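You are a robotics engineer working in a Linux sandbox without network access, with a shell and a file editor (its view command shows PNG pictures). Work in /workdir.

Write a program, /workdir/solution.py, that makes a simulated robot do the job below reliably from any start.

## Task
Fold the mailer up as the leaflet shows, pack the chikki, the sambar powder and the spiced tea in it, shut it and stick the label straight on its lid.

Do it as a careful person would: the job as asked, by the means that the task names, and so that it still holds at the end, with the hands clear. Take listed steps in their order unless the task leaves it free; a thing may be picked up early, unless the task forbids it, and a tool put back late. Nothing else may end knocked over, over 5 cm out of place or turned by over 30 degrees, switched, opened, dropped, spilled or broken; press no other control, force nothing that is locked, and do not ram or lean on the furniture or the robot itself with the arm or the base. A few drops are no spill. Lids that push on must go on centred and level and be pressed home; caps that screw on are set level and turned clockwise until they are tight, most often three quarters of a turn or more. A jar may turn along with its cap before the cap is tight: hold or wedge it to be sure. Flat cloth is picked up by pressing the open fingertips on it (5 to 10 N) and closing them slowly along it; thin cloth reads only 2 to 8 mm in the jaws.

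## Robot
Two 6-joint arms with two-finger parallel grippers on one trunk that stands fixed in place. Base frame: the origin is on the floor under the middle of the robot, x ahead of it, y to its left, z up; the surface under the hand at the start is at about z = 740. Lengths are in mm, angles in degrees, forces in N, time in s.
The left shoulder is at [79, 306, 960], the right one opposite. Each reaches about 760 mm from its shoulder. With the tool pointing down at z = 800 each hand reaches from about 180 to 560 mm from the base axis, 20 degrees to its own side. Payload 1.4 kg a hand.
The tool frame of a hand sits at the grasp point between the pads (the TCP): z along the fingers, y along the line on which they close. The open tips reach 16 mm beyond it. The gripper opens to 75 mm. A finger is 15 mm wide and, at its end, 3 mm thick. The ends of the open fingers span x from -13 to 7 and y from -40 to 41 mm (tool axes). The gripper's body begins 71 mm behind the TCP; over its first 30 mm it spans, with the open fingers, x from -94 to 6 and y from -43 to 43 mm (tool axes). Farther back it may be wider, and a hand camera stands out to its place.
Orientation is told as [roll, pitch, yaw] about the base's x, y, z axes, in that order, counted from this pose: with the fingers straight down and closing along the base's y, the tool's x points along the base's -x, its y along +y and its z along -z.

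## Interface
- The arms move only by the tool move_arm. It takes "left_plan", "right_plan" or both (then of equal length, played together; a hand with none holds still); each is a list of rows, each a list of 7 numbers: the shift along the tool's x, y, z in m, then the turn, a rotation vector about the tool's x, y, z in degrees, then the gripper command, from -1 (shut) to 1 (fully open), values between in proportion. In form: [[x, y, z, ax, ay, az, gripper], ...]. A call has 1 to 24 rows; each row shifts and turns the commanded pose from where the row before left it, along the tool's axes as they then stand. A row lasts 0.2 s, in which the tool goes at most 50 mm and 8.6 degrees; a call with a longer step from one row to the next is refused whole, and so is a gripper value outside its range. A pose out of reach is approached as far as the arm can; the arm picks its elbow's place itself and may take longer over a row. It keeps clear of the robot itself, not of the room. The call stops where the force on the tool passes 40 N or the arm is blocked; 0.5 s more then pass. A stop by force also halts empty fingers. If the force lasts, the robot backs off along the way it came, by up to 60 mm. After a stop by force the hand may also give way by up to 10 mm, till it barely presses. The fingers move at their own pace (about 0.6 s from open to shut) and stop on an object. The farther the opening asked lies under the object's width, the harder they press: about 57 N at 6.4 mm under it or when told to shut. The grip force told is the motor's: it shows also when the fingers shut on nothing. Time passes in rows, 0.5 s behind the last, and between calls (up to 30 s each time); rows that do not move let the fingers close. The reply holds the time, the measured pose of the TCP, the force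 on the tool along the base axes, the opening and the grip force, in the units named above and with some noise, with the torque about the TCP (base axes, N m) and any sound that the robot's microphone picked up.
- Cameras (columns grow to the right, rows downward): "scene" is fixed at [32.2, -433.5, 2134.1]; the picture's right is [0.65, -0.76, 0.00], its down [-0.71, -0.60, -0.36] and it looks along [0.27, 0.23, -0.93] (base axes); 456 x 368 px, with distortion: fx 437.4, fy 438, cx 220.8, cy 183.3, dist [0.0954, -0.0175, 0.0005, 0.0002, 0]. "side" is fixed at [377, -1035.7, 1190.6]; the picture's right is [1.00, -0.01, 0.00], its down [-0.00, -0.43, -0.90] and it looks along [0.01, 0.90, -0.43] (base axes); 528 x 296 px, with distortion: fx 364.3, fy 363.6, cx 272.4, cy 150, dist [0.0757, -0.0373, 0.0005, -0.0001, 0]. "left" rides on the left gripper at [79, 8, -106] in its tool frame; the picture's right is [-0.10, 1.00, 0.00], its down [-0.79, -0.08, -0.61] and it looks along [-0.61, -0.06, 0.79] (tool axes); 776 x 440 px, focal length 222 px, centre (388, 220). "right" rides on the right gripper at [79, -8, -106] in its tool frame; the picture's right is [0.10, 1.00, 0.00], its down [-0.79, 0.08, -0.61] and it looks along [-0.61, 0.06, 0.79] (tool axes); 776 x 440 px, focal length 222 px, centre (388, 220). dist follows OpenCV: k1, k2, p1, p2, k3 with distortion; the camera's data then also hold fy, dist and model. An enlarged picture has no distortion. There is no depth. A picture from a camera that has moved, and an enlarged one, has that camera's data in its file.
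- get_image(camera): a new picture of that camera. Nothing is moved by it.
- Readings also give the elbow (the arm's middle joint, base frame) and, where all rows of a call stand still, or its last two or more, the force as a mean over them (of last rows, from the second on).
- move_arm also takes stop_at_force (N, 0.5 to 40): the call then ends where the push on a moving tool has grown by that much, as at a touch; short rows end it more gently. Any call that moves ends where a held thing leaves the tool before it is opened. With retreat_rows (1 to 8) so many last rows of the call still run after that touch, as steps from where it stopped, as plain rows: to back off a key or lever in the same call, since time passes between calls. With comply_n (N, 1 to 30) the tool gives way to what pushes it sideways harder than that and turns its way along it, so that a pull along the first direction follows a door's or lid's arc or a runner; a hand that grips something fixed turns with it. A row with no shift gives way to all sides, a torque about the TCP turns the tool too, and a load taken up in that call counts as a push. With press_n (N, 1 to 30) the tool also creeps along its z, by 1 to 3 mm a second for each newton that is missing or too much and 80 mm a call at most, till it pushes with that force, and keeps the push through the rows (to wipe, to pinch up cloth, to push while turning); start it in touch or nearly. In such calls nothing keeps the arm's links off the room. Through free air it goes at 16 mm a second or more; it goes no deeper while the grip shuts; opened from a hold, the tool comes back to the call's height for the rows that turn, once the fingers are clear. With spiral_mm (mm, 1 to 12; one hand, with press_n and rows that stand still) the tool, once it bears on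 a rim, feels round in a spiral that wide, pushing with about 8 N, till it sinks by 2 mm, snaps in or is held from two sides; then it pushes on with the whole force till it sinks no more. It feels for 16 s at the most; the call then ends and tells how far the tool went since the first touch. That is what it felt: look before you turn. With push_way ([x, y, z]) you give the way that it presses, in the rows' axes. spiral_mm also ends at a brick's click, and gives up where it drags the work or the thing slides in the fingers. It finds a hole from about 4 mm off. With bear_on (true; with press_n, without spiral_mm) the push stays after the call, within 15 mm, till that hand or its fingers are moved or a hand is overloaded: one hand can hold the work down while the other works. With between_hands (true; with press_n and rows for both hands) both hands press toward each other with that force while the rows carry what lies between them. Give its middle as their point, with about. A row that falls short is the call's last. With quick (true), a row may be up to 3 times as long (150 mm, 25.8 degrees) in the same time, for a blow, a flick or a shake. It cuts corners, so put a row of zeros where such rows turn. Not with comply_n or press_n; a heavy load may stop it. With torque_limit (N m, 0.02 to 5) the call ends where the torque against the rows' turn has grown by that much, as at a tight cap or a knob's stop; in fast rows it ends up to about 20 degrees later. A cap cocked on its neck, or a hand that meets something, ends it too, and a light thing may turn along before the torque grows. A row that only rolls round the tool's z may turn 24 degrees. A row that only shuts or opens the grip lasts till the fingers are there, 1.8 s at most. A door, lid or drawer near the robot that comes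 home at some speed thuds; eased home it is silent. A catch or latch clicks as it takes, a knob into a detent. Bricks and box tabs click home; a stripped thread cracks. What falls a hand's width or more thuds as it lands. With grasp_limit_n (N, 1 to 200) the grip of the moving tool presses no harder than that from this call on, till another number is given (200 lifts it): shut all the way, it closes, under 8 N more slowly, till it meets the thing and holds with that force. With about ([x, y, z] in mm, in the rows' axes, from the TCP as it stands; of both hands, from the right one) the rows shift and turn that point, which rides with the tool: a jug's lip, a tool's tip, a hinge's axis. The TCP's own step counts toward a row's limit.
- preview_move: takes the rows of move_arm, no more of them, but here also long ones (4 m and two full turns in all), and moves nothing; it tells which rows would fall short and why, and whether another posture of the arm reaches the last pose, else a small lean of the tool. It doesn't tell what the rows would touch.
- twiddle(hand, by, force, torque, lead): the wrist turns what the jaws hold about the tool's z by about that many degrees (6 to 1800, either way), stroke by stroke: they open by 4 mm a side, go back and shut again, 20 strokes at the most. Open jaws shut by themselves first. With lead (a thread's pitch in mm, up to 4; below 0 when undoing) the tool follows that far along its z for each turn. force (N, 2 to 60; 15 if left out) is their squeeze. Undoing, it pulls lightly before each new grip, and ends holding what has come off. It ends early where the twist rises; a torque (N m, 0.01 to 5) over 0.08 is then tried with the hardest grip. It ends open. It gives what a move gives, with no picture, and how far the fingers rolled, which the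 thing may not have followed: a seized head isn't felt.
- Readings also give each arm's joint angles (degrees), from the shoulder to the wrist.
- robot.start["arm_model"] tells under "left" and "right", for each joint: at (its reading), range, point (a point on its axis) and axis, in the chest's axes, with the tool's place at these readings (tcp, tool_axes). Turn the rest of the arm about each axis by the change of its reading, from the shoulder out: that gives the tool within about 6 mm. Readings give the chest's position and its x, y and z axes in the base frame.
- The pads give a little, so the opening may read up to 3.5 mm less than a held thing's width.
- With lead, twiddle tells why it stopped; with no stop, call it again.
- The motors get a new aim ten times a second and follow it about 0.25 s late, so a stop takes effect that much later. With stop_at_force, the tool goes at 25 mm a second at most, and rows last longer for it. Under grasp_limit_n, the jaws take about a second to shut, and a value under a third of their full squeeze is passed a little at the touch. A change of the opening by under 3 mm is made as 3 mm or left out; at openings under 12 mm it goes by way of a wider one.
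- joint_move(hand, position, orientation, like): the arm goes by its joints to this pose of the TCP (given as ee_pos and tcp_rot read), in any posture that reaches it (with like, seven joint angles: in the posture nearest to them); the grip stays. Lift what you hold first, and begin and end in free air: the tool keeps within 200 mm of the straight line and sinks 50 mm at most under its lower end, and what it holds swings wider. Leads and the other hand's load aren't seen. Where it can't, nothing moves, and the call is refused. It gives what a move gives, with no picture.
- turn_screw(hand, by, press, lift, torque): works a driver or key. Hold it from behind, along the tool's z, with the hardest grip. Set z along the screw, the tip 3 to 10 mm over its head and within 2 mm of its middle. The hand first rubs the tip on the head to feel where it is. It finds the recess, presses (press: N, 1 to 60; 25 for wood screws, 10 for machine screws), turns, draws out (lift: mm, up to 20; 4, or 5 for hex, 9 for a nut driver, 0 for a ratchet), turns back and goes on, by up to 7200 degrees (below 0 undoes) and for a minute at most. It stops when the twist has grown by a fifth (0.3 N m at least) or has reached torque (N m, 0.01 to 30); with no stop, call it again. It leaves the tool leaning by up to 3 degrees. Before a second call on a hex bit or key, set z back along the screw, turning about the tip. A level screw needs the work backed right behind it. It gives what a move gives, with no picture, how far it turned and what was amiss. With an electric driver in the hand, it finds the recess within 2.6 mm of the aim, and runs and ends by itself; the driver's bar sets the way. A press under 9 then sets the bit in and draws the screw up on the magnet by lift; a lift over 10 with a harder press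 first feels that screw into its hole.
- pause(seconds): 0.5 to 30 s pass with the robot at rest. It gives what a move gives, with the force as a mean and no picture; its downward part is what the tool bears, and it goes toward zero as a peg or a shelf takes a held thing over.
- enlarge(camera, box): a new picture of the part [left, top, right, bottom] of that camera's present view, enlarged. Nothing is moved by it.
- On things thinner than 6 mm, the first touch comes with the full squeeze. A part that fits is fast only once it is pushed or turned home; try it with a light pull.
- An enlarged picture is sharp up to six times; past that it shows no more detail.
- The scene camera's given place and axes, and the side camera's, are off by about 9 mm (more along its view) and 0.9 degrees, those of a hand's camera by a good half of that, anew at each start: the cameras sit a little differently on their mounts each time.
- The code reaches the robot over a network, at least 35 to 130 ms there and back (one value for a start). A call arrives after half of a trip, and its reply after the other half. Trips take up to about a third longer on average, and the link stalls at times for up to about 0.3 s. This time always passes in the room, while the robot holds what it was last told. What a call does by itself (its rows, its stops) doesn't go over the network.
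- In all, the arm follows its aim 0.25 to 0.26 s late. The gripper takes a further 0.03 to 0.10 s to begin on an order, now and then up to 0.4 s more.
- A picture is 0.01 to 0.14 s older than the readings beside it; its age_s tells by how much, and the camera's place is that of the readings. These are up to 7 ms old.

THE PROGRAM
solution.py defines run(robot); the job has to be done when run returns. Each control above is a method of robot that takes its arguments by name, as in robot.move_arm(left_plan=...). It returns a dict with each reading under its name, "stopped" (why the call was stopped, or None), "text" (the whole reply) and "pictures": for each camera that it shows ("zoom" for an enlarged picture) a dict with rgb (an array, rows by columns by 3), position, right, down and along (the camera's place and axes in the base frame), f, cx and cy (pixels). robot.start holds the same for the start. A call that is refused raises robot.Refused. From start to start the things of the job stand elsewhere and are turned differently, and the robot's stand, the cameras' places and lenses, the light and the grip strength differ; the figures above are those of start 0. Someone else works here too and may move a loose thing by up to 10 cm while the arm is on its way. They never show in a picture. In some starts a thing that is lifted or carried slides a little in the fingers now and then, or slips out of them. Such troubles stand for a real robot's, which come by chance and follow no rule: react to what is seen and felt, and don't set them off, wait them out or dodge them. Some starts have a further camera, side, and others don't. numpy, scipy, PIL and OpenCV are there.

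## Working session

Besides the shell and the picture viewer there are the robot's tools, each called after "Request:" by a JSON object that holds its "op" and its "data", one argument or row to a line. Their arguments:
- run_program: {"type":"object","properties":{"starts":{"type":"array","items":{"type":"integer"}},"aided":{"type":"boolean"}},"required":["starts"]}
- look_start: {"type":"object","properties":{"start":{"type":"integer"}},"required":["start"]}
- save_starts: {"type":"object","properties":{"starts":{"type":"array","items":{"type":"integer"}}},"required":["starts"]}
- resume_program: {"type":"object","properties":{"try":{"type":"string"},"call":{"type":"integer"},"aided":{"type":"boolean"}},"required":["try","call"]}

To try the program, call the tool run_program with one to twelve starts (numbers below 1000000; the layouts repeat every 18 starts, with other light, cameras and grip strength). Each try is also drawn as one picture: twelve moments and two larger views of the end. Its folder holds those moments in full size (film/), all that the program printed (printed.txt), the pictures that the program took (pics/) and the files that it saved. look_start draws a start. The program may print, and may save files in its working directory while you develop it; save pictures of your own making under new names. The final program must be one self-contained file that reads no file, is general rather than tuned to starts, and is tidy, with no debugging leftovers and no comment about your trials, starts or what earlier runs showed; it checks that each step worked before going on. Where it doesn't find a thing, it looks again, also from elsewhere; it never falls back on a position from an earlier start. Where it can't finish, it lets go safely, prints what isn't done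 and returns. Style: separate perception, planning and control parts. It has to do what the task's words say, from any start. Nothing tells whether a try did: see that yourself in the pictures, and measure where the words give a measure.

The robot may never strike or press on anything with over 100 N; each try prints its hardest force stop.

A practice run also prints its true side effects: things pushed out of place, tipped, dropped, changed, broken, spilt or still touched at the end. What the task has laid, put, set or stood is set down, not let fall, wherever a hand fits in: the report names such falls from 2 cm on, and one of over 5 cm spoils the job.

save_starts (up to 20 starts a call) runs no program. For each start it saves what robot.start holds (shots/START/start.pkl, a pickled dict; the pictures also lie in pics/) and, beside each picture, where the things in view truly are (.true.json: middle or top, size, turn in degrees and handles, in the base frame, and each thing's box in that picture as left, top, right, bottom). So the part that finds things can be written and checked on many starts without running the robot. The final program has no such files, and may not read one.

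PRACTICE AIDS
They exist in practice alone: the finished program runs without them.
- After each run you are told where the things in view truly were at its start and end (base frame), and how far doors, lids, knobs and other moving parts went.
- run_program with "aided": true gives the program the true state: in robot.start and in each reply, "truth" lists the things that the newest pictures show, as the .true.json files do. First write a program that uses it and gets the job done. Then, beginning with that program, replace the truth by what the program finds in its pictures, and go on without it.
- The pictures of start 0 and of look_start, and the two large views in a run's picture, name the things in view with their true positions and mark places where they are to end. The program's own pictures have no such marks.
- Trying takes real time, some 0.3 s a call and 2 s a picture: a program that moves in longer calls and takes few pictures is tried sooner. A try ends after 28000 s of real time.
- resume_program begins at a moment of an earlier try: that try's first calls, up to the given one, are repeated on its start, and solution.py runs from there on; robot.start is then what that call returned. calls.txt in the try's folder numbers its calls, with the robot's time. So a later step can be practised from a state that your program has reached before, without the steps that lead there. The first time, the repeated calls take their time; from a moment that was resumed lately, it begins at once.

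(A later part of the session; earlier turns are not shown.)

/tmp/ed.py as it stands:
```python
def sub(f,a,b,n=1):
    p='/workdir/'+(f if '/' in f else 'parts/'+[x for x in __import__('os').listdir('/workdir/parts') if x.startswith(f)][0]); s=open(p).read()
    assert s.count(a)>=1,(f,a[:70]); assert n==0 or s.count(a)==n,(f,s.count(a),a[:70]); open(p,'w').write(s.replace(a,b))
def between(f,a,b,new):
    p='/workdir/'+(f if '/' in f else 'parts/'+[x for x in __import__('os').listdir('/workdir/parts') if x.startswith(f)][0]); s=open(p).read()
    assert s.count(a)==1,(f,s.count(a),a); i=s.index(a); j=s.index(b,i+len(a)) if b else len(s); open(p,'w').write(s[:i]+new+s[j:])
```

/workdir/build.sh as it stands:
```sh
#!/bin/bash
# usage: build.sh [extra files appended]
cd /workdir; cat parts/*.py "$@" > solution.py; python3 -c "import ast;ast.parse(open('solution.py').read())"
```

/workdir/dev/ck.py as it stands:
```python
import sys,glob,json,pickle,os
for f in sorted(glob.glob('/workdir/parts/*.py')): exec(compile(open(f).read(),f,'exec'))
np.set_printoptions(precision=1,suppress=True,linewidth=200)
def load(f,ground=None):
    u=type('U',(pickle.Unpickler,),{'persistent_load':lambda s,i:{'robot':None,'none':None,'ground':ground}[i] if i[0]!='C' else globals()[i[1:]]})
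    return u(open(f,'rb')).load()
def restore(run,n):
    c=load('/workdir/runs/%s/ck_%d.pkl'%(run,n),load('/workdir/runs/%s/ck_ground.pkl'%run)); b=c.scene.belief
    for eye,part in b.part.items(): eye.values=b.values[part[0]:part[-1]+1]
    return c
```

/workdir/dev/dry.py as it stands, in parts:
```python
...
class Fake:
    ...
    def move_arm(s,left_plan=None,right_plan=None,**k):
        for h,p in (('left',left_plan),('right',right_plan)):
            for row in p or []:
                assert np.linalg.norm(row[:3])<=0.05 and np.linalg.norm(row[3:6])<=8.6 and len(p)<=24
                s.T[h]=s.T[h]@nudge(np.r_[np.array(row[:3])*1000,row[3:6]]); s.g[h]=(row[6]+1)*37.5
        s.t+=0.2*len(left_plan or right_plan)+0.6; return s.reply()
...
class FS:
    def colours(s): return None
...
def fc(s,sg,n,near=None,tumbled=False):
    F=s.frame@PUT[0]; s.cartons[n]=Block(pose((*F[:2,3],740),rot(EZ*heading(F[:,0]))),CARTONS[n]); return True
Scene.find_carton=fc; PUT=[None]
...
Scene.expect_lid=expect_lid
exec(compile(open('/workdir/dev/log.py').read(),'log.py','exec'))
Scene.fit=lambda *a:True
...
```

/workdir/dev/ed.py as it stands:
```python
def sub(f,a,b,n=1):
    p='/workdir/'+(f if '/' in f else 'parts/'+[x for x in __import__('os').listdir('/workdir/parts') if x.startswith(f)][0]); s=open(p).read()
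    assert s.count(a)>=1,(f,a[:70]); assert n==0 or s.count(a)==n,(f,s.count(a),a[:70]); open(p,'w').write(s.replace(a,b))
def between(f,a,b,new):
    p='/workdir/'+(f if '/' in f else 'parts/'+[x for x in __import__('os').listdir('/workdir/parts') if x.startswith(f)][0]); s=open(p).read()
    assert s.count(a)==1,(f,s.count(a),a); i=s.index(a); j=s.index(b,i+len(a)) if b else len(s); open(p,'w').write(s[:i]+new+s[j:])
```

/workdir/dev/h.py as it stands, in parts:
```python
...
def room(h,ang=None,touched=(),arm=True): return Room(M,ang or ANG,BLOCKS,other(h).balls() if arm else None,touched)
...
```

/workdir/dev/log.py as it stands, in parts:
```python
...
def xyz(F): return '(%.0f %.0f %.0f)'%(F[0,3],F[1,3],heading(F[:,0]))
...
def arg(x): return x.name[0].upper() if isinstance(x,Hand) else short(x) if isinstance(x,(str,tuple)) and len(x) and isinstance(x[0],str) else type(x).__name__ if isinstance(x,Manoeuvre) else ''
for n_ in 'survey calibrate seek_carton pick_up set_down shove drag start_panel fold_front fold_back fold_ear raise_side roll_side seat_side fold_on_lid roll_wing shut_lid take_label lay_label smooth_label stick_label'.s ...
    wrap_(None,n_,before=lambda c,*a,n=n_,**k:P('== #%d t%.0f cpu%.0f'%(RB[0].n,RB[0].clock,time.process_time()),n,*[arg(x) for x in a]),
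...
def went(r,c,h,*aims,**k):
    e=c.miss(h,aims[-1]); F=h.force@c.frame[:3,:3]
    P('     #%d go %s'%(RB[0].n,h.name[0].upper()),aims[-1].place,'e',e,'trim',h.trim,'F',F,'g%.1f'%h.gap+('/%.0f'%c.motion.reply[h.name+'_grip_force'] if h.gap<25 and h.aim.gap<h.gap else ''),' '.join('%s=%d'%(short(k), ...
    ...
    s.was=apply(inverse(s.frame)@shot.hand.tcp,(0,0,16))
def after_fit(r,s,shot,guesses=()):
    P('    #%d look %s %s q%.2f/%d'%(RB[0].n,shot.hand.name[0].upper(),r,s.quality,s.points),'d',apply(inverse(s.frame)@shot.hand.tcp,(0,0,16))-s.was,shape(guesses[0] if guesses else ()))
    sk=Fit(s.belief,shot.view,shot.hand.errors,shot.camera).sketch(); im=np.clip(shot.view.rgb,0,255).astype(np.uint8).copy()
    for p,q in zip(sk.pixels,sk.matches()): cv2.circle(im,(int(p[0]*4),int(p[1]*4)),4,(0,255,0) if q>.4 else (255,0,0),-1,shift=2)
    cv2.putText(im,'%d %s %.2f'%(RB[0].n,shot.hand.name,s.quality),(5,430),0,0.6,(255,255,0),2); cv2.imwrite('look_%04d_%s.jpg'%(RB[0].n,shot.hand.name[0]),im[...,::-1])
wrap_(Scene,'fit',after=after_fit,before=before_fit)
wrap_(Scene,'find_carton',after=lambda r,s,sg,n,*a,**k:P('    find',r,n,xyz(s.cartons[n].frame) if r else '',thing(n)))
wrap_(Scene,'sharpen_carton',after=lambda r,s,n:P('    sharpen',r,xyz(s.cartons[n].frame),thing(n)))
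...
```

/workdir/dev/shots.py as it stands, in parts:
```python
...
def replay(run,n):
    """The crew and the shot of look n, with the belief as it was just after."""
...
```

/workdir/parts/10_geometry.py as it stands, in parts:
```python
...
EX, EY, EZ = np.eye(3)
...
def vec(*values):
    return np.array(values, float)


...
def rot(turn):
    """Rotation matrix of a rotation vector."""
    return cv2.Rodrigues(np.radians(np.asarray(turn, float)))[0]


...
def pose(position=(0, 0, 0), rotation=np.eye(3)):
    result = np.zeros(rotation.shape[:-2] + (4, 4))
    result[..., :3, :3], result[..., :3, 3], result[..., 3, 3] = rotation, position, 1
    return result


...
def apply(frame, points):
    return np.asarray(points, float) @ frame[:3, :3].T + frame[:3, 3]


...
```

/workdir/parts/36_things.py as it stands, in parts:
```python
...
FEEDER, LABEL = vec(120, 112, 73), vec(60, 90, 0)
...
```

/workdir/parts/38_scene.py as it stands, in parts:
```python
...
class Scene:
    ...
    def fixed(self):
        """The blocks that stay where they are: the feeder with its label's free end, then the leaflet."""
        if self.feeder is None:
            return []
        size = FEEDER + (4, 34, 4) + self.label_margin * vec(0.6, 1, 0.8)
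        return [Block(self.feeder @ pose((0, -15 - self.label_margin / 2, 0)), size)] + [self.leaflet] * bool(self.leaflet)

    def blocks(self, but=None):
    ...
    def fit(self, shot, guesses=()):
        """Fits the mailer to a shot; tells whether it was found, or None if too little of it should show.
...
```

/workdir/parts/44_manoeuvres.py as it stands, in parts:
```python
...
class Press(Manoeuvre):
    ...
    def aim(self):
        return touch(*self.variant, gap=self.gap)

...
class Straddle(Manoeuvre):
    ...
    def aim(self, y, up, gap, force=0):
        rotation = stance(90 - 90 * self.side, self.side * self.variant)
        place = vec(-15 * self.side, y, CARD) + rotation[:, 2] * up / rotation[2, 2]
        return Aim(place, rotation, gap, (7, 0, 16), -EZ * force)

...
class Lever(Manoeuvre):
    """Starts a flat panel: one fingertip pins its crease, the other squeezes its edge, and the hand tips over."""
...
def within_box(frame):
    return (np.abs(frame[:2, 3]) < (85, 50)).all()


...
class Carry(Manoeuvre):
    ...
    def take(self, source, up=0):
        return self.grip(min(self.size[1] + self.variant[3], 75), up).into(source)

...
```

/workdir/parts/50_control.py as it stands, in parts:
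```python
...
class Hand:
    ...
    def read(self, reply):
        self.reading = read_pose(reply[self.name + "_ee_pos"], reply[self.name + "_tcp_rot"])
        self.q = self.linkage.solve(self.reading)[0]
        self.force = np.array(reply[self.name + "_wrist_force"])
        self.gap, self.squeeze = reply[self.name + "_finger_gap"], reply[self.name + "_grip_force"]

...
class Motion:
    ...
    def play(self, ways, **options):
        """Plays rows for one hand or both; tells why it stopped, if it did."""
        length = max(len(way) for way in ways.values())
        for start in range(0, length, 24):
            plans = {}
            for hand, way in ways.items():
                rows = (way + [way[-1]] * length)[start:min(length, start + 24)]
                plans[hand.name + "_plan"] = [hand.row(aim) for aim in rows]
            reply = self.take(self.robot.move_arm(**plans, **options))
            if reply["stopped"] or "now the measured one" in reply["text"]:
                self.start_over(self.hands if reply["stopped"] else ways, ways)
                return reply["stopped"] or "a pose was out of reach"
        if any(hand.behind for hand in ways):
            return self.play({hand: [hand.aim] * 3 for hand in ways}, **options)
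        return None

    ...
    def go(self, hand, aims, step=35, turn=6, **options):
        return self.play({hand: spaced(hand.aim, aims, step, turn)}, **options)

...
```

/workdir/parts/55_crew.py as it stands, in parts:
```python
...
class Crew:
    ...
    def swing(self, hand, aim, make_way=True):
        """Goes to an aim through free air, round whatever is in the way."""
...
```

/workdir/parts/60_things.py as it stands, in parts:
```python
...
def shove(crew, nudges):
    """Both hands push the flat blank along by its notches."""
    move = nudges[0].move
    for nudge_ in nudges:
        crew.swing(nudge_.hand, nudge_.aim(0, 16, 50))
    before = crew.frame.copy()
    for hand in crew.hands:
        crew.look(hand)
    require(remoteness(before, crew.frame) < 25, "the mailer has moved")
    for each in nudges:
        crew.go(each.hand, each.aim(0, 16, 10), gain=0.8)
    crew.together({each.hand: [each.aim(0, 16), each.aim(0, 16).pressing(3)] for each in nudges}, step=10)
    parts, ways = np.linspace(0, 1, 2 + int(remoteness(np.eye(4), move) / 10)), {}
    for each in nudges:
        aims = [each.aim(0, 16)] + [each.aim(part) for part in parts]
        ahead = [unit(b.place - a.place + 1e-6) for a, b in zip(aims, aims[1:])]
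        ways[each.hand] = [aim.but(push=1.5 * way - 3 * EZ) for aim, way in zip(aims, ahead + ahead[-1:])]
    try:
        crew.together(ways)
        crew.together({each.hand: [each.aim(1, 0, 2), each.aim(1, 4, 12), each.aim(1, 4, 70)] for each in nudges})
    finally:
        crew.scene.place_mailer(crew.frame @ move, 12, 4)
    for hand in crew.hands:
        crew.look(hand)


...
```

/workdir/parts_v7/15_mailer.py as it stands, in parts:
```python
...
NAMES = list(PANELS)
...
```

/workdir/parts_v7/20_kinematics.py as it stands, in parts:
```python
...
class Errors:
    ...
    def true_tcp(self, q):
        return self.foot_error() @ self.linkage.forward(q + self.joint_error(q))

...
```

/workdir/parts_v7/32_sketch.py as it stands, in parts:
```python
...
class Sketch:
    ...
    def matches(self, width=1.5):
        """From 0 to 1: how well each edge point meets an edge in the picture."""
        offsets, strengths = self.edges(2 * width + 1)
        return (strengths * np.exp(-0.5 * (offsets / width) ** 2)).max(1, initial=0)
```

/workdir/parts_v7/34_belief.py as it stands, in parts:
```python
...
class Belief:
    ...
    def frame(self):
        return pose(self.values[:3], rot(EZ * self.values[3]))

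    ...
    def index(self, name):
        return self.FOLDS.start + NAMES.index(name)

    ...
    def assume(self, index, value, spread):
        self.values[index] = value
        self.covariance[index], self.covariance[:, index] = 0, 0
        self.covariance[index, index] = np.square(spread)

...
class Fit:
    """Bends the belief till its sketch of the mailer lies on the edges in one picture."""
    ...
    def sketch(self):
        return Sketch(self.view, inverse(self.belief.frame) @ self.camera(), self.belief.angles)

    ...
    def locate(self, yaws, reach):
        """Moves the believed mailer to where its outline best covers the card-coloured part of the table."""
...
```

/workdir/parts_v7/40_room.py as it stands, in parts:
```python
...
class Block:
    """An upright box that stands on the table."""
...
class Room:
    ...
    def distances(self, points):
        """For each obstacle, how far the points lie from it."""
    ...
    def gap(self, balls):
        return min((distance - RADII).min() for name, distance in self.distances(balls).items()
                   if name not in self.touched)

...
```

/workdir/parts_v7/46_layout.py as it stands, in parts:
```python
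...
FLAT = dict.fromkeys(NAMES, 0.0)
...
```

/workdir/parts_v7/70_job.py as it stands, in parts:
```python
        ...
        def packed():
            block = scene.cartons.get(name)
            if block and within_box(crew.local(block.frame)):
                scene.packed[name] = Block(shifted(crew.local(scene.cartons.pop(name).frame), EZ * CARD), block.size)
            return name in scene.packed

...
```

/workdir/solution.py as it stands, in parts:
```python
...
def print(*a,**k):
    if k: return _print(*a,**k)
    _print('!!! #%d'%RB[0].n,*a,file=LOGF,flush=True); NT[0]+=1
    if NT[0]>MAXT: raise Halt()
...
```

```bash
cd /workdir && python3 - <<'E'
exec(open('dev/ed.py').read())
sub('dev/dry.py','''    F=s.frame@PUT[0]; s.cartons''','''    if within_box(PUT[0]): s.packed.add(n); return True
    F=s.frame@PUT[0]; s.cartons''')
sub('dev/log.py',"xyz(s.cartons[n].frame) if r else ''","xyz(s.cartons[n].frame) if n in s.cartons else 'BOX'*bool(r)")
sub('dev/log.py',"roll_side seat_side fold_on_lid","roll_side tuck_side draw_tabs_in free_finger seek_feeder seat_side fold_on_lid")
E
time python3 dev/dry.py 4 | tail -5; grep '!!!\|END\|CRASH' viz/dry4/log.txt | cut -c1-200; sed -n '/move_carton\|pick_up/,$p' viz/dry4/log.txt | grep '==\|choose\|carry\|place' | cut -c1-150 | tail -62
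```

```text
END #537 t1130 cpu83 E(360 5 -90) front=88/0 back=88/0 lid=90/0 flap=90/0 fe+=90/0 be+=90/0 w+=91/0 o+=90/0 t+=85/0 i+=95/0 fe-=90/0 be-=90/0 w-=91/0 o-=90/0 t-=85/0 i-=95/0    
== #275 t594 cpu40 tuck_side R  
   choose WallGrip R 1.30 (15,-12) 
== #278 t599 cpu40 draw_tabs_in R   
== #282 t607 cpu40 seat_side R
   choose Press R 1.30 ([ 93.8 -10.   66. ],t0>-180,c-160) 
== #286 t617 cpu41 raise_side L
   choose Scoop L 1.27 10 
   choose WallGrip R 0.58 (25,-12) 0.6other arm 0.8other arm
== #304 t648 cpu41 roll_side L
   choose Roll L 1.09 20 
   choose WallGrip R 1.30 (15,-12) 
== #321 t670 cpu42 draw_tabs_in L   
== #325 t678 cpu42 seat_side L
   choose Press L 1.30 ([-93.8 -10.   66. ],t0>-180,c-20) 
== #329 t688 cpu42 tuck_side L  
   choose WallGrip L 1.30 (15,-12) 
== #332 t693 cpu42 draw_tabs_in L   
== #336 t701 cpu42 seat_side L
   choose Press L 1.30 ([-93.8 -10.   66. ],t0>-180,c-20) 
== #340 t711 cpu43 tuck_side L  
   choose WallGrip L 1.30 (15,-12) 
== #343 t716 cpu43 draw_tabs_in L   
== #347 t724 cpu43 seat_side L
   choose Press L 1.30 ([-93.8 -10.   66. ],t0>-180,c-20) 
== #352 t737 cpu46 pick_up chikki 
   carry R 0.88 (-30,0,0,25,0,(38 4 90)) 1.9robot 2.0robot 1.0i+ 1.3front
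== #359 t751 cpu47 set_down
== #365 t763 cpu47 pick_up sambar powder 
   carry L 1.18 (-30,0,0,25,0,(-19 4 90)) 2.4robot 2.5robot 1.3front 1.3front
== #371 t776 cpu48 set_down
== #377 t788 cpu49 pick_up spiced tea 
   carry R 1.25 (-20,0,0,25,0,(-19 4 90)) 3.8table 4.7t1 1.4lid 1.5front
== #383 t802 cpu49 set_down
== #389 t814 cpu50 fold_on_lid LidRaise Press 
   choose LidRaise L 1.30 ((-122,197),-20,-1,0,0) 
   choose Press R 1.30 ([ 95.5 -20.   66. ],t0>-180,c40) 
== #403 t842 cpu55 fold_on_lid LidFold Press 
   choose LidFold R 1.30 ((122,197),-150,1,5,5) 
   choose Press L 1.18 ([-32.   0.  47.],t48>-159,c171) 
== #419 t876 cpu59 roll_wing R
   choose WingRoll R 0.74 (40,-10,-1) 
   choose Press L 1.28 ([-32. -15.  47.],t12>-150,c159) 
== #436 t909 cpu66 fold_on_lid LidFold Press 
   choose LidFold L 1.30 ((-122,197),-30,-1,5,5) 
   choose Press R 0.60 ([ -6. -15.  47.],t48>-4,c68) 
== #454 t951 cpu69 roll_wing L
   choose WingRoll L 1.02 (20,-10,-1) 
   choose Press R 1.30 ([-19. -15.  47.],t36>-45,c6) 
== #471 t986 cpu75 fold_on_lid LidFold Press 
   choose LidFold R 1.30 ((0,272),-130,1,-30,-40) 
   choose Press L 1.30 ([-95.5 -40.   66. ],t24>-90,c-37) 
== #487 t1022 cpu77 shut_lid
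   choose Shut R 1.25 (0,20,0) 
   choose Press L 1.18 ([-95.5 -20.   66. ],t48>167,c-87) 
== #507 t1062 cpu80 stick_label
== #507 t1062 cpu80 take_label
== #512 t1073 cpu81 lay_label Stick
   choose Press L 1.30 ([10. 28. 66.],t15>-180,c159) 
== #526 t1102 cpu83 smooth_label L
   choose Press L 1.30 ([10.  0. 66.],t15>-180,c134) 
   choose Press L 1.30 ([ 10. -20.  66.],t15>-180,c159) 
   choose Press L 1.30 ([ 10. -36.  66.],t15>-180,c180) 
real	1m23.292s
user	1m21.461s
sys	0m1.988s
```

```bash
cd /workdir && ./build.sh && python3 - <<'E'
import ast,re,collections
src=open('solution.py').read(); tree=ast.parse(src)
words=collections.Counter(re.findall(r'[A-Za-z_]\w*',re.sub(r'""".*?"""','',re.sub(r'#.*','',src),flags=re.S)))
defs=set()
for n in ast.walk(tree):
    if isinstance(n,(ast.FunctionDef,ast.ClassDef)): defs.add(n.name)
    if isinstance(n,ast.Name) and isinstance(n.ctx,ast.Store): defs.add(n.id)
    if isinstance(n,ast.Attribute) and isinstance(n.ctx,ast.Store): defs.add(n.attr)
    if isinstance(n,ast.alias): defs.add(n.asname or n.name)
print('once',[d for d in defs if words[d]<=1])
loads={n.attr for n in ast.walk(tree) if isinstance(n,ast.Attribute) and isinstance(n.ctx,ast.Load)}
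print('attrs never read',{n.attr for n in ast.walk(tree) if isinstance(n,ast.Attribute) and isinstance(n.ctx,ast.Store)}-loads)
for f in ast.walk(tree):
    if isinstance(f,ast.FunctionDef):
        st={n.id for n in ast.walk(f) if isinstance(n,ast.Name) and isinstance(n.ctx,ast.Store)}|{a.arg for a in f.args.args}
        ld={n.id for n in ast.walk(f) if isinstance(n,ast.Name) and isinstance(n.ctx,ast.Load)}
        u=st-ld-{'_','self'}
        if u: print('unused in',f.name,f.lineno,u)
L=src.split('\n'); print(len(L),'lines; >120:',sum(len(l)>120 for l in L), '>125:',sum(len(l)>125 for l in L))
E
awk 'length>120{print FILENAME":"FNR": "$0}' parts/*; sed -n 1,32p parts/10_geometry.py
```

```text
once ['run', 'PLACE']
attrs never read {'gain', 'quality', 'force'}
3468 lines; >120: 7 >125: 1
parts/38_scene.py:39:         return [Block(self.feeder @ pose((0, -15 - self.label_margin / 2, 0)), size)] + [self.leaflet] * bool(self.leaflet)
parts/38_scene.py:127:             place = Fit(belief, shot.view, shot.hand.errors, shot.camera).locate(belief.values[3] + np.r_[-36:37:4], 130)
parts/40_room.py:95:         return min(room.gap(balls), *(far.min() - 5 for far in room.distances(apply(errors.true_tcp(q), load)).values()))
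parts/44_manoeuvres.py:124:     # how far from the mailer's middle line, the panel's width there, how far to tip, the pull toward the crease, seconds held
parts/46_layout.py:18:     levers = [[Lever(hand, FLAT, name) for hand in (left, right)] for name in ("front", "back", ("inner", 1), ("inner", -1))]
parts/55_crew.py:31:         self.before, self.guesses = {}, []  # the mailer's shape before the present manoeuvre, and some that it may leave
parts/62_walls.py:27:         crew.go(hand, aim(0, wide, wide), aim(0, wide, wide, 6, pinning=0), aim(0, wide, wide, force, pinning=0.6), step=4)
import itertools

import cv2
import numpy as np
from scipy.ndimage import binary_erosion, binary_fill_holes
from scipy.optimize import nnls

# ============================================================================
# Geometry: poses are 4 x 4 matrices, lengths mm, angles degrees
# ============================================================================

EX, EY, EZ = np.eye(3)
FINGERS_DOWN = np.diag([-1.0, 1.0, -1.0])


def vec(*values):
    return np.array(values, float)


def first(items):
    return items[0]


def unit(v):
    return v / np.linalg.norm(v)


def cross(a, b):
    return vec(a[1] * b[2] - a[2] * b[1], a[2] * b[0] - a[0] * b[2], a[0] * b[1] - a[1] * b[0])


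def sind(angle):
```

```bash
cd /workdir && grep -n "\bPLACE\b\|\.gain\b\|\.force\b\|\.quality\|self\.points\|nudge_" parts/*; sed -n 118,130p parts/44_manoeuvres.py; sed -n 86,98p parts/40_room.py; sed -n 14,22p parts/46_layout.py; cat parts/15_mailer.py | sed -n 1,40p
```

```text
parts/32_sketch.py:20:        self.points, self.out = np.c_[rows[:, :2], np.zeros(len(rows))], np.c_[rows[:, 2:4], np.zeros(len(rows))]
parts/32_sketch.py:86:        self.panel, self.bare, self.gain = panel[keep], hit_out[good] < 0, gain
parts/34_belief.py:9:    PLACE, FOLDS = slice(0, 4), slice(4, 4 + len(NAMES))
parts/36_things.py:115:        self.points = np.insert(self.GRID, 2, level, -1)
parts/36_things.py:116:        self.on_table = np.abs(self.inside(self.points) - self.DEPTH / 2) < self.DEPTH / 2
parts/36_things.py:117:        seen = np.max([each.at(self.points, each.like["table"]) for each in sights], 0) * self.on_table
parts/36_things.py:130:        seen = sum(each.at(self.points + EZ * height, each.like[name]) for each in sights) * self.on_table
parts/36_things.py:134:        return pose(self.points[np.unravel_index(seen.argmax(), seen.shape)])
parts/36_things.py:163:            past_label = np.linalg.norm(np.cross(units(self.points - eye), label - eye), axis=-1) > 75
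parts/36_things.py:164:            white |= (each.at(self.points, each.like["paper"]) > 0.5) & past_label
parts/36_things.py:165:        white &= (self.inside(self.points) > 300) & (np.abs(self.GRID[..., 1]) < 520)
parts/38_scene.py:142:        self.quality, self.points = quality, count
parts/50_control.py:36:        self.force = np.array(reply[self.name + "_wrist_force"])
parts/60_things.py:159:    for nudge_ in nudges:
parts/60_things.py:160:        crew.swing(nudge_.hand, nudge_.aim(0, 16, 50))
# ============================================================================

class Lever(Manoeuvre):
    """Starts a flat panel: one fingertip pins its crease, the other squeezes its edge, and the hand tips over."""

    touched = ["table"] + NAMES
    # how far from the mailer's middle line, the panel's width there, how far to tip, the pull toward the crease, seconds held
    PLANS = {"inner": ((0,), 61.4, 40, 6, 2), "front": ((50, 78), 62.3, 38, 7, 2), "back": ((112,), 61, 45, 7, 4)}

    def __init__(self, hand, angles, name):
        super().__init__(hand, angles)
        self.name, self.panel = name, PANELS[name]
        self.spots, width, self.top, self.pull, self.hold = self.PLANS.get(name) or self.PLANS[name[0]]
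                          for end, spare in zip(ends, spares))
            least = min(least, room_at(way[index], balls) + max(wanted - allowed, 0))
            if least <= floor:
                break
        return least

    def room_at(q, balls):
        if load is None:
            return room.gap(balls)
        return min(room.gap(balls), *(far.min() - 5 for far in room.distances(apply(errors.true_tcp(q), load)).values()))

    def raised(q, back, up):
        tcp = errors.true_tcp(q)


def foresee_front_and_back(left, right):
    """The steps that fold these walls, each as the manoeuvres that can do it, with the mailer as it will then be."""
    levers = [[Lever(hand, FLAT, name) for hand in (left, right)] for name in ("front", "back", ("inner", 1), ("inner", -1))]
    return [[LiftBack(left, FRONT_UP), LiftBack(right, FRONT_UP)], [PushOver(right, STARTED)],
            [Straddle(left, FRONT_UP), Straddle(right, FRONT_UP)], *levers]


# ============================================================================
# The mailer: x along its length, y toward the lid, z up from the table
# ============================================================================

CARD = 3.0
SIDES = (1, -1)


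class Panel:
    """A panel of the flat blank: its parent, a point of its crease, the way out from there, and its outline."""

    def __init__(self, parent, crease, out, outline):
        self.parent, self.crease, self.out = parent, vec(*crease, CARD / 2), vec(*out, 0)
        self.axis, self.outline = cross(self.out, EZ), np.array(outline, float)

    def bend(self, angle):
        return turned(self.crease, self.axis * angle)


def mirrored(half, axis):
    """An outline from one half of it."""
    flip = vec(-1, 1) if axis == 0 else vec(1, -1)
    return list(half) + [point * flip for point in np.array(half, float)[::-1]]


def make_panels():
    notch = [(11 * cosd(a), -121.3 + 11 * sind(a)) for a in (0, 36, 72)]
    corner = [(60.3 + 22 * cosd(a), 271.8 + 22 * sind(a)) for a in (0, 30, 60, 90)]
    ear = np.array([(94.8, 62), (146, 62), (150, 66), (150, 103.5), (125, 117.7), (94.8, 120)])
    wing = np.array([(87, 124), (103.5, 129.7), (114, 137), (125, 149.5), (135, 163), (140.8, 173.5), (140.8, 211.5),
                     (87, 230.5)])
    panels = {
        "base": Panel(None, (0, 59), (0, -1), mirrored([(98.2, -59), (98.2, 59)], 0)),
        "front": Panel("base", (0, -59), (0, -1), mirrored([(94.8, -59), (94.8, -121.3)] + notch, 0)),
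        "back": Panel("base", (0, 59), (0, 1), mirrored([(94.8, 59), (94.8, 121.7)], 0)),
        "lid": Panel("back", (0, 121.7), (0, 1), mirrored([(87, 121.7), (87, 236.6)], 0)),
        "flap": Panel("lid", (0, 236.6), (0, 1), mirrored([(82.3, 236.6)] + corner, 0)),
    }
    for s in SIDES:
        def strip(parent, half):
```

```bash
cd /workdir && sed -n 76,101p parts/32_sketch.py; grep -n "gain" parts/32_sketch.py parts/34_belief.py; cat > /tmp/e.py <<'E'
exec(open('dev/ed.py').read())
sub('34','PLACE, FOLDS = slice(0, 4), slice(4, 4 + len(NAMES))','FOLDS = slice(4, 4 + len(NAMES))')
sub('38','''        size = FEEDER + (4, 34, 4) + self.label_margin * vec(0.6, 1, 0.8)
        return [Block(self.feeder @ pose((0, -15 - self.label_margin / 2, 0)), size)] + [self.leaflet] * bool(self.leaflet)''',
'''        size = FEEDER + (4, 34, 4) + self.label_margin * vec(0.6, 1, 0.8)
        feeder = Block(self.feeder @ pose((0, -15 - self.label_margin / 2, 0)), size)
        return [feeder, self.leaflet] if self.leaflet else [feeder]''')
sub('38','''            place = Fit(belief, shot.view, shot.hand.errors, shot.camera).locate(belief.values[3] + np.r_[-36:37:4], 130)
            belief.assume([0, 1, 3], place, [12, 12, 4])''','''            search = Fit(belief, shot.view, shot.hand.errors, shot.camera)
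            belief.assume([0, 1, 3], search.locate(belief.values[3] + np.r_[-36:37:4], 130), [12, 12, 4])''')
sub('40','''        return min(room.gap(balls), *(far.min() - 5 for far in room.distances(apply(errors.true_tcp(q), load)).values()))''',
'''        carried = room.distances(apply(errors.true_tcp(q), load))
        return min(room.gap(balls), *(far.min() - 5 for far in carried.values()))''')
sub('44',"    # how far from the mailer's middle line, the panel's width there, how far to tip, the pull toward the crease, seconds held",
"    # how far from the middle line, the panel's width there, how far to tip, the pull toward the crease, seconds held")
sub('46','''    levers = [[Lever(hand, FLAT, name) for hand in (left, right)] for name in ("front", "back", ("inner", 1), ("inner", -1))]''',
'''    levers = [[Lever(left, FLAT, name), Lever(right, FLAT, name)]
              for name in ("front", "back", ("inner", 1), ("inner", -1))]''')
sub('55',"# the mailer's shape before the present manoeuvre, and some that it may leave","# the mailer's shape before the present manoeuvre, and some it may leave")
sub('62','''        crew.go(hand, aim(0, wide, wide), aim(0, wide, wide, 6, pinning=0), aim(0, wide, wide, force, pinning=0.6), step=4)''',
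'''        crew.go(hand, aim(0, wide, wide), aim(0, wide, wide, 6, pinning=0), aim(0, wide, wide, force, pinning=0.6),
                step=4)''')
sub('60','''    for nudge_ in nudges:
        crew.swing(nudge_.hand, nudge_.aim(0, 16, 50))''','''    for each in nudges:
        crew.swing(each.hand, each.aim(0, 16, 50))''')
# logging-only attributes go to the log wrapper
sub('38','''        self.quality, self.points = quality, count
''','')
sub('50','''        self.force = np.array(reply[self.name + "_wrist_force"])
''','')
sub('dev/log.py',"F=h.force@c.frame[:3,:3]","F=np.array(c.motion.reply[h.name+'_wrist_force'])@c.frame[:3,:3]")
sub('dev/log.py',"def after_fit(r,s,shot,guesses=()):\n","def after_fit(r,s,shot,guesses=()):\n    sk=Fit(s.belief,shot.view,shot.hand.errors,shot.camera).sketch(); m_=sk.matches(); s.quality,s.points=m_.sum()/(len(m_)+5),len(m_)\n")
sub('dev/log.py',"    sk=Fit(s.belief,shot.view,shot.hand.errors,shot.camera).sketch(); im=","    im=")
# a refused move is a stop like any other
sub('50','''            reply = self.take(self.robot.move_arm(**plans, **options))
''','''            try:
                reply = self.take(self.robot.move_arm(**plans, **options))
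            except self.robot.Refused as refusal:
                for hand in ways:
                    hand.forget(plans[hand.name + "_plan"])
                return f"a move was refused ({refusal})"
''')
E
grep -n "def nudge" -A6 parts/10_geometry.py; grep -n "def difference" -A6 parts/10_geometry.py; grep -l "Refused\|refused" runs/*/log.txt | head
```

```text
                   if angles["top", s] + angles["inner", s] > 160]
        keep = np.flatnonzero(view.shows(seen) & (~crease | (dot(onward, outward) < -0.1)) & ~np.isin(panel, covered))
        points, outward, gain = points[keep], outward[keep], gain[keep]
        aside = outward * (1.5 + 2 / gain)[:, None]
        far, hit = cast(frames, eye, np.vstack([points - aside, points + aside]) - eye)
        (far_in, far_out), (hit_in, hit_out) = far.reshape(2, -1), hit.reshape(2, -1)
        near = 1 - 7 / np.linalg.norm(points - eye, axis=1)
        good = (hit_in >= 0) & ((hit_in == panel[keep]) | (far_in > near)) & (far_out > near)
        good &= ~crease[keep] | (hit_out < 0) | (far_out > 3 - 2 * near)
        keep, points, outward, gain = keep[good], points[good], outward[good], gain[good]
        self.panel, self.bare, self.gain = panel[keep], hit_out[good] < 0, gain
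        self.pixels, self.normals = view.project(seen[keep]), units(slope[keep])
        creases = np.array([apply(frame, each.crease) for frame, each in zip(frames, PANELS.values())])
        axes = np.array([frame[:3, :3] @ each.axis for frame, each in zip(frames, PANELS.values())])
        moment = np.cross(points, outward)
        bends = (moment @ axes.T - outward @ np.cross(axes, creases).T) * BLANK.lineage[self.panel]
        self.slopes = np.c_[outward, np.radians(moment), np.radians(bends)] * gain[:, None]

    def edges(self, reach):
        return self.view.edges(self.pixels, self.normals, reach, self.bare)

    def matches(self, width=1.5):
        """From 0 to 1: how well each edge point meets an edge in the picture."""
        offsets, strengths = self.edges(2 * width + 1)
        return (strengths * np.exp(-0.5 * (offsets / width) ** 2)).max(1, initial=0)

parts/32_sketch.py:74:        gain = view.f / np.maximum(seen[:, 2], 1) / (np.linalg.norm(slope, axis=1) + 1e-6)
parts/32_sketch.py:78:        points, outward, gain = points[keep], outward[keep], gain[keep]
parts/32_sketch.py:79:        aside = outward * (1.5 + 2 / gain)[:, None]
parts/32_sketch.py:85:        keep, points, outward, gain = keep[good], points[good], outward[good], gain[good]
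parts/32_sketch.py:86:        self.panel, self.bare, self.gain = panel[keep], hit_out[good] < 0, gain
parts/32_sketch.py:92:        self.slopes = np.c_[outward, np.radians(moment), np.radians(bends)] * gain[:, None]
64:def nudge(six):
65-    """Pose of a shift and a rotation vector."""
66-    return pose(six[:3], rot(six[3:6]))
67-
68-
69-def inverse(frame):
70-    return pose(-frame[:3, 3] @ frame[:3, :3], frame[:3, :3].T)
83:def difference(a, b):
84-    """Shift and turn from pose a to pose b, along a's axes."""
85-    step = inverse(a) @ b
86-    return np.r_[step[:3, 3], turn_of(step[:3, :3])]
87-
88-
89-def blend(a, b, part):
runs/071_start10/log.txt
runs/075_start10/log.txt
```

```bash
cd /workdir && python3 - <<'E'
s=open('/tmp/e.py').read(); s=s[:s.index('# a refused move')]
s+='''
sub('32','self.panel, self.bare, self.gain = panel[keep], hit_out[good] < 0, gain','self.panel, self.bare = panel[keep], hit_out[good] < 0')
sub('70','    except Unfinished as what:','    except (Unfinished, robot.Refused) as what:')
'''
exec(s)
E
grep -n "\.gain" dev/log.py; sed -n '/^BERTHS/,/^def needed/p' parts/4*.py | head -50; grep -n "class Carry" -A62 parts/44_manoeuvres.py
```

```text
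BERTHS = {"chikki": (38, 0), "sambar powder": (-19, 0), "spiced tea": (-19, 22)}
LABEL_ON_LID = pose((10, 0, WALL_TOP))


def within_box(frame):
    return (np.abs(frame[:2, 3]) < (85, 50)).all()


def berths(name):
    """The poses at which a carton may be let go in the box."""
    x, level = BERTHS[name]
    return [pose((x, 4, CARD + 1 + level), rot(EZ * yaw)) for yaw in (90, -90)]


class Carry(Manoeuvre):
    """Takes a carton by its long sides from where it lies to one of some poses."""

    touched, working = ["table", "base"] + walls(1) + walls(-1), 75

    def __init__(self, hand, angles, size, source, targets):
        super().__init__(hand, angles)
        self.size, self.source, self.targets = size, source, targets

    @property
    def target(self):
        return self.variant[-1]

    def variants(self):
        return itertools.product(range(-40, 41, 10), (0, -10, 10), (0, 180), (25, 13), (0, -0.3, 0.3), self.targets)

    def cost(self):
        pitch, lean, _, slack, along, _ = self.variant
        return abs(pitch) / 200 + abs(lean) / 25 + (25 - slack) / 40 + 2 * abs(along)

    def grip(self, gap, up=0):
        """In the carton's frame; the fingers' lowest corner stays clear of the table."""
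        pitch, lean, turn, _, along, _ = self.variant
        rotation = rot(EX * lean) @ rot(EY * pitch) @ rot(EZ * turn) @ FINGERS_DOWN
        height = max(7 + abs(lean) / 3, self.size[2] - 20) + abs(pitch) / 20
        return Aim((along * self.size[0], 0, height + up), rotation, gap)

    def load(self):
        return apply(inverse(self.grip(0).tcp), np.mgrid[-3:4, -3:4:3, :1].reshape(3, -1).T * self.size / 6)

    def take(self, source, up=0):
        return self.grip(min(self.size[1] + self.variant[3], 75), up).into(source)

    def put(self, gap, up=0):
        return self.grip(gap).into(self.target).moved(EZ * up)

508:class Carry(Manoeuvre):
509-    """Takes a carton by its long sides from where it lies to one of some poses."""
510-
511-    touched, working = ["table", "base"] + walls(1) + walls(-1), 75
512-
513-    def __init__(self, hand, angles, size, source, targets):
514-        super().__init__(hand, angles)
515-        self.size, self.source, self.targets = size, source, targets
516-
517-    @property
518-    def target(self):
519-        return self.variant[-1]
520-
521-    def variants(self):
522-        return itertools.product(range(-40, 41, 10), (0, -10, 10), (0, 180), (25, 13), (0, -0.3, 0.3), self.targets)
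523-
524-    def cost(self):
525-        pitch, lean, _, slack, along, _ = self.variant
526-        return abs(pitch) / 200 + abs(lean) / 25 + (25 - slack) / 40 + 2 * abs(along)
527-
528-    def grip(self, gap, up=0):
529-        """In the carton's frame; the fingers' lowest corner stays clear of the table."""
530-        pitch, lean, turn, _, along, _ = self.variant
531-        rotation = rot(EX * lean) @ rot(EY * pitch) @ rot(EZ * turn) @ FINGERS_DOWN
532-        height = max(7 + abs(lean) / 3, self.size[2] - 20) + abs(pitch) / 20
533-        return Aim((along * self.size[0], 0, height + up), rotation, gap)
534-
535-    def load(self):
536-        return apply(inverse(self.grip(0).tcp), np.mgrid[-3:4, -3:4:3, :1].reshape(3, -1).T * self.size / 6)
537-
538-    def take(self, source, up=0):
539-        return self.grip(min(self.size[1] + self.variant[3], 75), up).into(source)
540-
541-    def put(self, gap, up=0):
542-        return self.grip(gap).into(self.target).moved(EZ * up)
543-
544-    def stages(self):
545-        return [(self.take(self.source, up), {}) for up in (0, 50)] + [
546-            (self.put(self.size[1] + 5, up), {}) for up in (0, 80)]
547-
548-
549-class Stick(Manoeuvre):
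550-    """Takes the label by its free end, and lays it on the lid from its far end on."""
551-
552-    touched, working = (("thing", 0), "lid", "front", "flap"), 28
553-    FREE = 79  # the label's length ahead of the fingertips
554-
555-    def __init__(self, hand, angles, source):
556-        """The feeder is the first of the blocks."""
557-        super().__init__(hand, angles)
558-        self.source = source
559-
560-    def variants(self):
561-        return itertools.product(range(-60, 76, 15), (15, 25, 35, 45), SIDES)
562-
563-    def cost(self):
564-        return abs(self.variant[0]) / 300 + abs(self.variant[1] - 25) / 100
565-
566-    def grip(self, gap, out=0, up=0):
567-        """In the label's frame."""
568-        slant, pitch, flip = self.variant
569-        spot = vec(np.interp(slant, (-45, 45), (-16, 16)), LABEL[1] / 2 - self.FREE, up)
570-        return Aim(spot, rot(EX * -pitch) @ tool_axes((-sind(slant), cosd(slant), 0), EZ * flip), gap).backed(out)
```

```bash
cd /workdir && rm -rf parts_v8 && cp -r parts parts_v8 && ./build.sh dev/log.py && python3 dev/dry.py 7 | tail -3; grep '!!!\|END\|CRASH' viz/dry7/log.txt | cut -c1-200; python3 - <<'E'
exec(open('/workdir/dev/shots.py').read())
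import os; os.chdir('/workdir')
exec(open('dev/shots.py').read())
# the fit wrapper's new quality lines and the feeder's new signature, on a real picture
c,shot=replay('092_start35',585)
sk=Fit(c.scene.belief,shot.view,shot.hand.errors,shot.camera).sketch(); m=sk.matches(); print(m.sum()/(len(m)+5),len(m))
print(c.scene.fit(shot))
was=pose((533,-148,740),rot(EZ*-121))
for n in (585,586):
    c,shot=replay('092_start35',n); s=shot.colours()
    f,sh=c.scene.ground.feeder([s],was); print(xyz(f),sh); f,sh=c.scene.ground.feeder([s]); print(xyz(f),sh)
E
```

```text
END #537 t1130 cpu72 E(375 5 -90) front=88/0 back=88/0 lid=90/0 flap=90/0 fe+=90/0 be+=90/0 w+=91/0 o+=90/0 t+=85/0 i+=95/0 fe-=90/0 be-=90/0 w-=91/0 o-=90/0 t-=85/0 i-=95/0    
0.592468602472924 89
True
(529 -154 740 y-94) 0.2571624191488748
(529 -154 740 y-94) 0.2571624191488748
(530 -149 740 y-120) 0.7878834498543937
(530 -149 740 y-120) 0.7878834498543937
```

Request:
{"op": "run_program", "data": {
  "starts": [36,37,38,40,41,42,43,44,46,49,50,53],
  "aided": true
}}

```text
start 36: the program ran to its end; ended at 438 s after 229 calls; force stops 0; side effects: parcel is still touched; parcel front is still touched; picture: runs/093_start36/film.png
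truly, at the start (base frame, mm): mailer middle [430.0, -55.0, 741.0], turned -78.0 degrees; chikki middle [466.0, -539.0, 749.0], turned -163.0 degrees; mailer inside top [434.0, -55.0, 743.0], turned -78.0 degrees; sambar powder middle [387.0, 283.0, 751.0], turned -107.0 degrees; spiced tea middle [400.0, -350.0, 751.0], turned -130.0 degrees; label middle [577.0, -318.0, 815.0], turned -78.0 degrees; mailer right front ear middle [368.0, -193.0, 741.0], turned to -0.0 degrees (shut 90.0, open 0.0); mailer right inner wall middle [472.0, -250.0, 741.0], turned to 0.0 degrees (shut 90.0, open 0.0); mailer right wall top middle [465.0, -217.0, 741.0], turned to 0.0 degrees (shut 90.0, open 0.0); mailer right outer wall middle [457.0, -182.0, 741.0], turned to -0.0 degrees (shut 90.0, open 0.0); mailer front wall middle [341.0, -75.0, 741.0], turned to 0.0 degrees (shut 90.0, open 0.0); mailer left inner wall middle [387.0, 139.0, 741.0], turned to 0.0 degrees (shut 90.0, open 0.0); mailer left wall top middle [395.0, 106.0, 741.0], turned to 0.0 degrees (shut 90.0, open 0.0); mailer right back ear middle [543.0, -155.0, 741.0], turned to 0.0 degrees (shut 90.0, open 0.0); mailer left outer wall middle [402.0, 72.0, 741.0], turned to -0.0 degrees (shut 90.0, open 0.0); label feeder middle [614.0, -310.0, 777.0], turned -78.0 degrees
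truly, at the end (base frame, mm): mailer middle [370.0, -1.0, 742.0], turned -89.0 degrees; chikki middle [466.0, -539.0, 749.0], turned -163.0 degrees; mailer inside top [374.0, -1.0, 743.0], turned -89.0 degrees; sambar powder middle [399.0, 402.0, 751.0], turned 16.0 degrees; spiced tea middle [372.0, -466.0, 751.0], turned 155.0 degrees; label middle [577.0, -318.0, 815.0], turned -78.0 degrees; mailer front wall middle [312.0, -2.0, 773.0], turned to 91.0 degrees (shut 90.0, open 0.0); mailer left lid wing middle [503.0, 110.0, 837.0], turned to 11.9 degrees (shut 90.0, open 0.0); mailer left back ear middle [444.0, 120.0, 767.0], turned to 9.1 degrees (shut 90.0, open 0.0); mailer left front ear middle [302.0, 118.0, 772.0], turned to -19.6 degrees (shut 90.0, open 0.0); mailer right front ear middle [304.0, -121.0, 772.0], turned to -20.1 degrees (shut 90.0, open 0.0); mailer left outer wall middle [369.0, 129.0, 743.0], turned to 2.8 degrees (shut 90.0, open 0.0); mailer back wall middle [449.0, 0.0, 766.0], turned to 49.9 degrees (shut 90.0, open 0.0); mailer right outer wall middle [371.0, -131.0, 743.0], turned to 3.3 degrees (shut 90.0, open 0.0); mailer left inner wall middle [368.0, 196.0, 756.0], turned to 16.8 degrees (shut 90.0, open 0.0); mailer left wall top middle [368.0, 164.0, 745.0], turned to 0.2 degrees (shut 90.0, open 0.0)
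truly, parts that move: mailer right front ear turns from 90 (shut) to 0 (open) degrees: -0 at the start, -41.4 to -0 on the way, -20.1 at the end; mailer right inner wall turns from 90 (shut) to 0 (open) degrees: 0 at the start, 0 to 39.5 on the way, 18.4 at the end; mailer right wall top turns from 90 (shut) to 0 (open) degrees: 0 at the start, -2 to 2.5 on the way, 0.6 at the end; mailer right outer wall turns from 90 (shut) to 0 (open) degrees: -0 at the start, -6 to 29.4 on the way, 3.3 at the end; mailer front wall turns from 90 (shut) to 0 (open) degrees: 0 at the start, 0 to 150.3 on the way, 91 at the end; mailer left inner wall turns from 90 (shut) to 0 (open) degrees: 0 at the start, 0 to 39 on the way, 16.8 at the end; mailer left wall top turns from 90 (shut) to 0 (open) degrees: 0 at the start, -1.2 to 1.3 on the way, 0.2 at the end; mailer right back ear turns from 90 (shut) to 0 (open) degrees: 0 at the start, 0 to 54.9 on the way, 28.6 at the end

start 37: the program ran to its end; ended at 1012 s after 537 calls; force stops 0; side effects: none; picture: runs/093_start37/film.png
truly, at the start (base frame, mm): mailer middle [424.0, -67.0, 741.0], turned -70.0 degrees; chikki middle [374.0, -493.0, 749.0], turned -108.0 degrees; mailer inside top [428.0, -66.0, 743.0], turned -70.0 degrees; sambar powder middle [593.0, 218.0, 751.0], turned 149.0 degrees; spiced tea middle [491.0, -373.0, 751.0], turned -46.0 degrees; label middle [601.0, -313.0, 815.0], turned -73.0 degrees; mailer left front ear middle [299.0, 16.0, 741.0], turned to -0.0 degrees (shut 90.0, open 0.0); mailer left wall top middle [368.0, 88.0, 741.0], turned to 0.0 degrees (shut 90.0, open 0.0); mailer left outer wall middle [380.0, 55.0, 741.0], turned to -0.0 degrees (shut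 90.0, open 0.0); mailer left inner wall middle [356.0, 120.0, 741.0], turned to 0.0 degrees (shut 90.0, open 0.0); mailer front wall middle [339.0, -98.0, 741.0], turned to 0.0 degrees (shut 90.0, open 0.0); mailer left back ear middle [466.0, 77.0, 741.0], turned to 0.0 degrees (shut 90.0, open 0.0); mailer right front ear middle [382.0, -212.0, 741.0], turned to -0.0 degrees (shut 90.0, open 0.0); mailer back wall middle [509.0, -36.0, 741.0], turned to -0.0 degrees (shut 90.0, open 0.0); mailer right outer wall middle [468.0, -190.0, 741.0], turned to -0.0 degrees (shut 90.0, open 0.0); mailer right wall top middle [480.0, -222.0, 741.0], turned to 0.0 degrees (shut 90.0, open 0.0)
truly, at the end (base frame, mm): mailer middle [379.0, 1.0, 741.0], turned -90.0 degrees; chikki middle [374.0, -493.0, 749.0], turned -108.0 degrees; mailer inside top [383.0, 1.0, 743.0], turned -90.0 degrees; sambar powder middle [394.0, 413.0, 751.0], turned -159.0 degrees; spiced tea middle [491.0, -373.0, 751.0], turned -46.0 degrees; label middle [601.0, -313.0, 815.0], turned -73.0 degrees; mailer left lid wing middle [460.0, 112.0, 859.0], turned to 11.4 degrees (shut 90.0, open 0.0); mailer right lid wing middle [465.0, -108.0, 857.0], turned to -0.0 degrees (shut 90.0, open 0.0); mailer left wall top middle [379.0, 97.0, 805.0], turned to 86.1 degrees (shut 90.0, open 0.0); mailer right wall top middle [380.0, -94.0, 805.0], turned to 86.8 degrees (shut 90.0, open 0.0); mailer left front ear middle [346.0, 96.0, 772.0], turned to 89.5 degrees (shut 90.0, open 0.0); mailer right front ear middle [347.0, -94.0, 772.0], turned to 89.5 degrees (shut 90.0, open 0.0); mailer tuck flap middle [502.0, 2.0, 933.0], turned to -0.8 degrees (shut 90.0, open 0.0); mailer left outer wall middle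 [379.0, 100.0, 773.0], turned to 89.6 degrees (shut 90.0, open 0.0); mailer left inner wall middle [379.0, 93.0, 774.0], turned to 93.2 degrees (shut 90.0, open 0.0); mailer right outer wall middle [380.0, -97.0, 773.0], turned to 89.6 degrees (shut 90.0, open 0.0)
truly, parts that move: mailer left front ear turns from 90 (shut) to 0 (open) degrees: -0 at the start, -28.2 to 145.3 on the way, 89.5 at the end; mailer left wall top turns from 90 (shut) to 0 (open) degrees: 0 at the start, -2.4 to 98.6 on the way, 86.1 at the end; mailer left outer wall turns from 90 (shut) to 0 (open) degrees: -0 at the start, -0.2 to 90.4 on the way, 89.6 at the end; mailer left inner wall turns from 90 (shut) to 0 (open) degrees: 0 at the start, 0 to 107.1 on the way, 93.2 at the end; mailer front wall turns from 90 (shut) to 0 (open) degrees: 0 at the start, 0 to 147.1 on the way, 89.3 at the end; mailer left back ear turns from 90 (shut) to 0 (open) degrees: 0 at the start, -0.4 to 121.6 on the way, 89.5 at the end; mailer right front ear turns from 90 (shut) to 0 (open) degrees: -0 at the start, -28.2 to 144.8 on the way, 89.5 at the end; mailer back wall turns from 90 (shut) to 0 (open) degrees: -0 at the start, -0.1 to 133.8 on the way, 89.2 at the end

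start 38: the program ran to its end; ended at 1249 s after 618 calls; force stops 0; side effects: none; picture: runs/093_start38/film.png
truly, at the start (base frame, mm): mailer middle [270.0, 41.0, 741.0], turned -51.0 degrees; chikki middle [422.0, -293.0, 749.0], turned -40.0 degrees; mailer inside top [273.0, 43.0, 743.0], turned -51.0 degrees; sambar powder middle [458.0, 418.0, 751.0], turned -103.0 degrees; spiced tea middle [253.0, -197.0, 751.0], turned -26.0 degrees; label middle [540.0, -245.0, 815.0], turned -72.0 degrees; mailer back wall middle [340.0, 98.0, 741.0], turned to -0.0 degrees (shut 90.0, open 0.0); mailer right front ear middle [277.0, -109.0, 741.0], turned to -0.0 degrees (shut 90.0, open 0.0); mailer right wall top middle [373.0, -87.0, 741.0], turned to 0.0 degrees (shut 90.0, open 0.0); mailer right outer wall middle [352.0, -60.0, 741.0], turned to -0.0 degrees (shut 90.0, open 0.0); mailer left back ear middle [263.0, 191.0, 741.0], turned to 0.0 degrees (shut 90.0, open 0.0); mailer lid middle [409.0, 154.0, 741.0], turned to -0.0 degrees (shut 90.0, open 0.0); mailer right inner wall middle [395.0, -114.0, 741.0], turned to 0.0 degrees (shut 90.0, open 0.0); mailer left lid wing middle [340.0, 240.0, 741.0], turned to 0.0 degrees (shut 90.0, open 0.0); mailer left outer wall middle [188.0, 142.0, 741.0], turned to -0.0 degrees (shut 90.0, open 0.0); mailer right back ear middle [415.0, 3.0, 741.0], turned to 0.0 degrees (shut 90.0, open 0.0)
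truly, at the end (base frame, mm): mailer middle [361.0, -6.0, 741.0], turned -92.0 degrees; chikki middle [358.0, -44.0, 752.0], turned -2.0 degrees; mailer inside top [365.0, -6.0, 743.0], turned -92.0 degrees; sambar powder middle [370.0, 15.0, 754.0], turned 177.0 degrees; spiced tea middle [372.0, 12.0, 776.0], turned -2.0 degrees; label middle [364.0, -16.0, 804.0], turned -92.0 degrees; mailer left wall top middle [365.0, 89.0, 805.0], turned to 86.4 degrees (shut 90.0, open 0.0); mailer right wall top middle [357.0, -101.0, 805.0], turned to 87.8 degrees (shut 90.0, open 0.0); mailer left outer wall middle [365.0, 92.0, 773.0], turned to 89.6 degrees (shut 90.0, open 0.0); mailer right outer wall middle [357.0, -104.0, 773.0], turned to 89.6 degrees (shut 90.0, open 0.0); mailer left inner wall middle [365.0, 85.0, 774.0], turned to 92.9 degrees (shut 90.0, open 0.0); mailer left lid wing middle [365.0, 80.0, 779.0], turned to 92.4 degrees (shut 90.0, open 0.0); mailer right front ear middle [324.0, -100.0, 772.0], turned to 89.5 degrees (shut 90.0, open 0.0); mailer right inner wall middle [357.0, -97.0, 774.0], turned to 91.5 degrees (shut 90.0, open 0.0); mailer right lid wing middle [358.0, -92.0, 779.0], turned to 93.5 degrees (shut 90.0, open 0.0); mailer right back ear middle [389.0, -102.0, 771.0], turned to 89.5 degrees (shut 90.0, open 0.0)
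truly, parts that move: mailer back wall turns from 90 (shut) to 0 (open) degrees: -0 at the start, -0.4 to 134.9 on the way, 91.1 at the end; mailer right front ear turns from 90 (shut) to 0 (open) degrees: -0 at the start, -70.7 to 144 on the way, 89.5 at the end; mailer right wall top turns from 90 (shut) to 0 (open) degrees: 0 at the start, -2.6 to 91.3 on the way, 87.8 at the end; mailer right outer wall turns from 90 (shut) to 0 (open) degrees: -0 at the start, -0.3 to 90.4 on the way, 89.6 at the end; mailer left back ear turns from 90 (shut) to 0 (open) degrees: 0 at the start, -1.4 to 121.6 on the way, 89.5 at the end; mailer lid turns from 90 (shut) to 0 (open) degrees: -0 at the start, -51.7 to 91.2 on the way, 91.2 at the end; mailer right inner wall turns from 90 (shut) to 0 (open) degrees: 0 at the start, 0 to 109.6 on the way, 91.5 at the end; mailer left lid wing turns from 90 (shut) to 0 (open) degrees: 0 at the start, -0.9 to 157.7 on the way, 92.4 at the end

start 40: the program ran to its end; ended at 1112 s after 568 calls; force stops 0; side effects: none; picture: runs/093_start40/film.png
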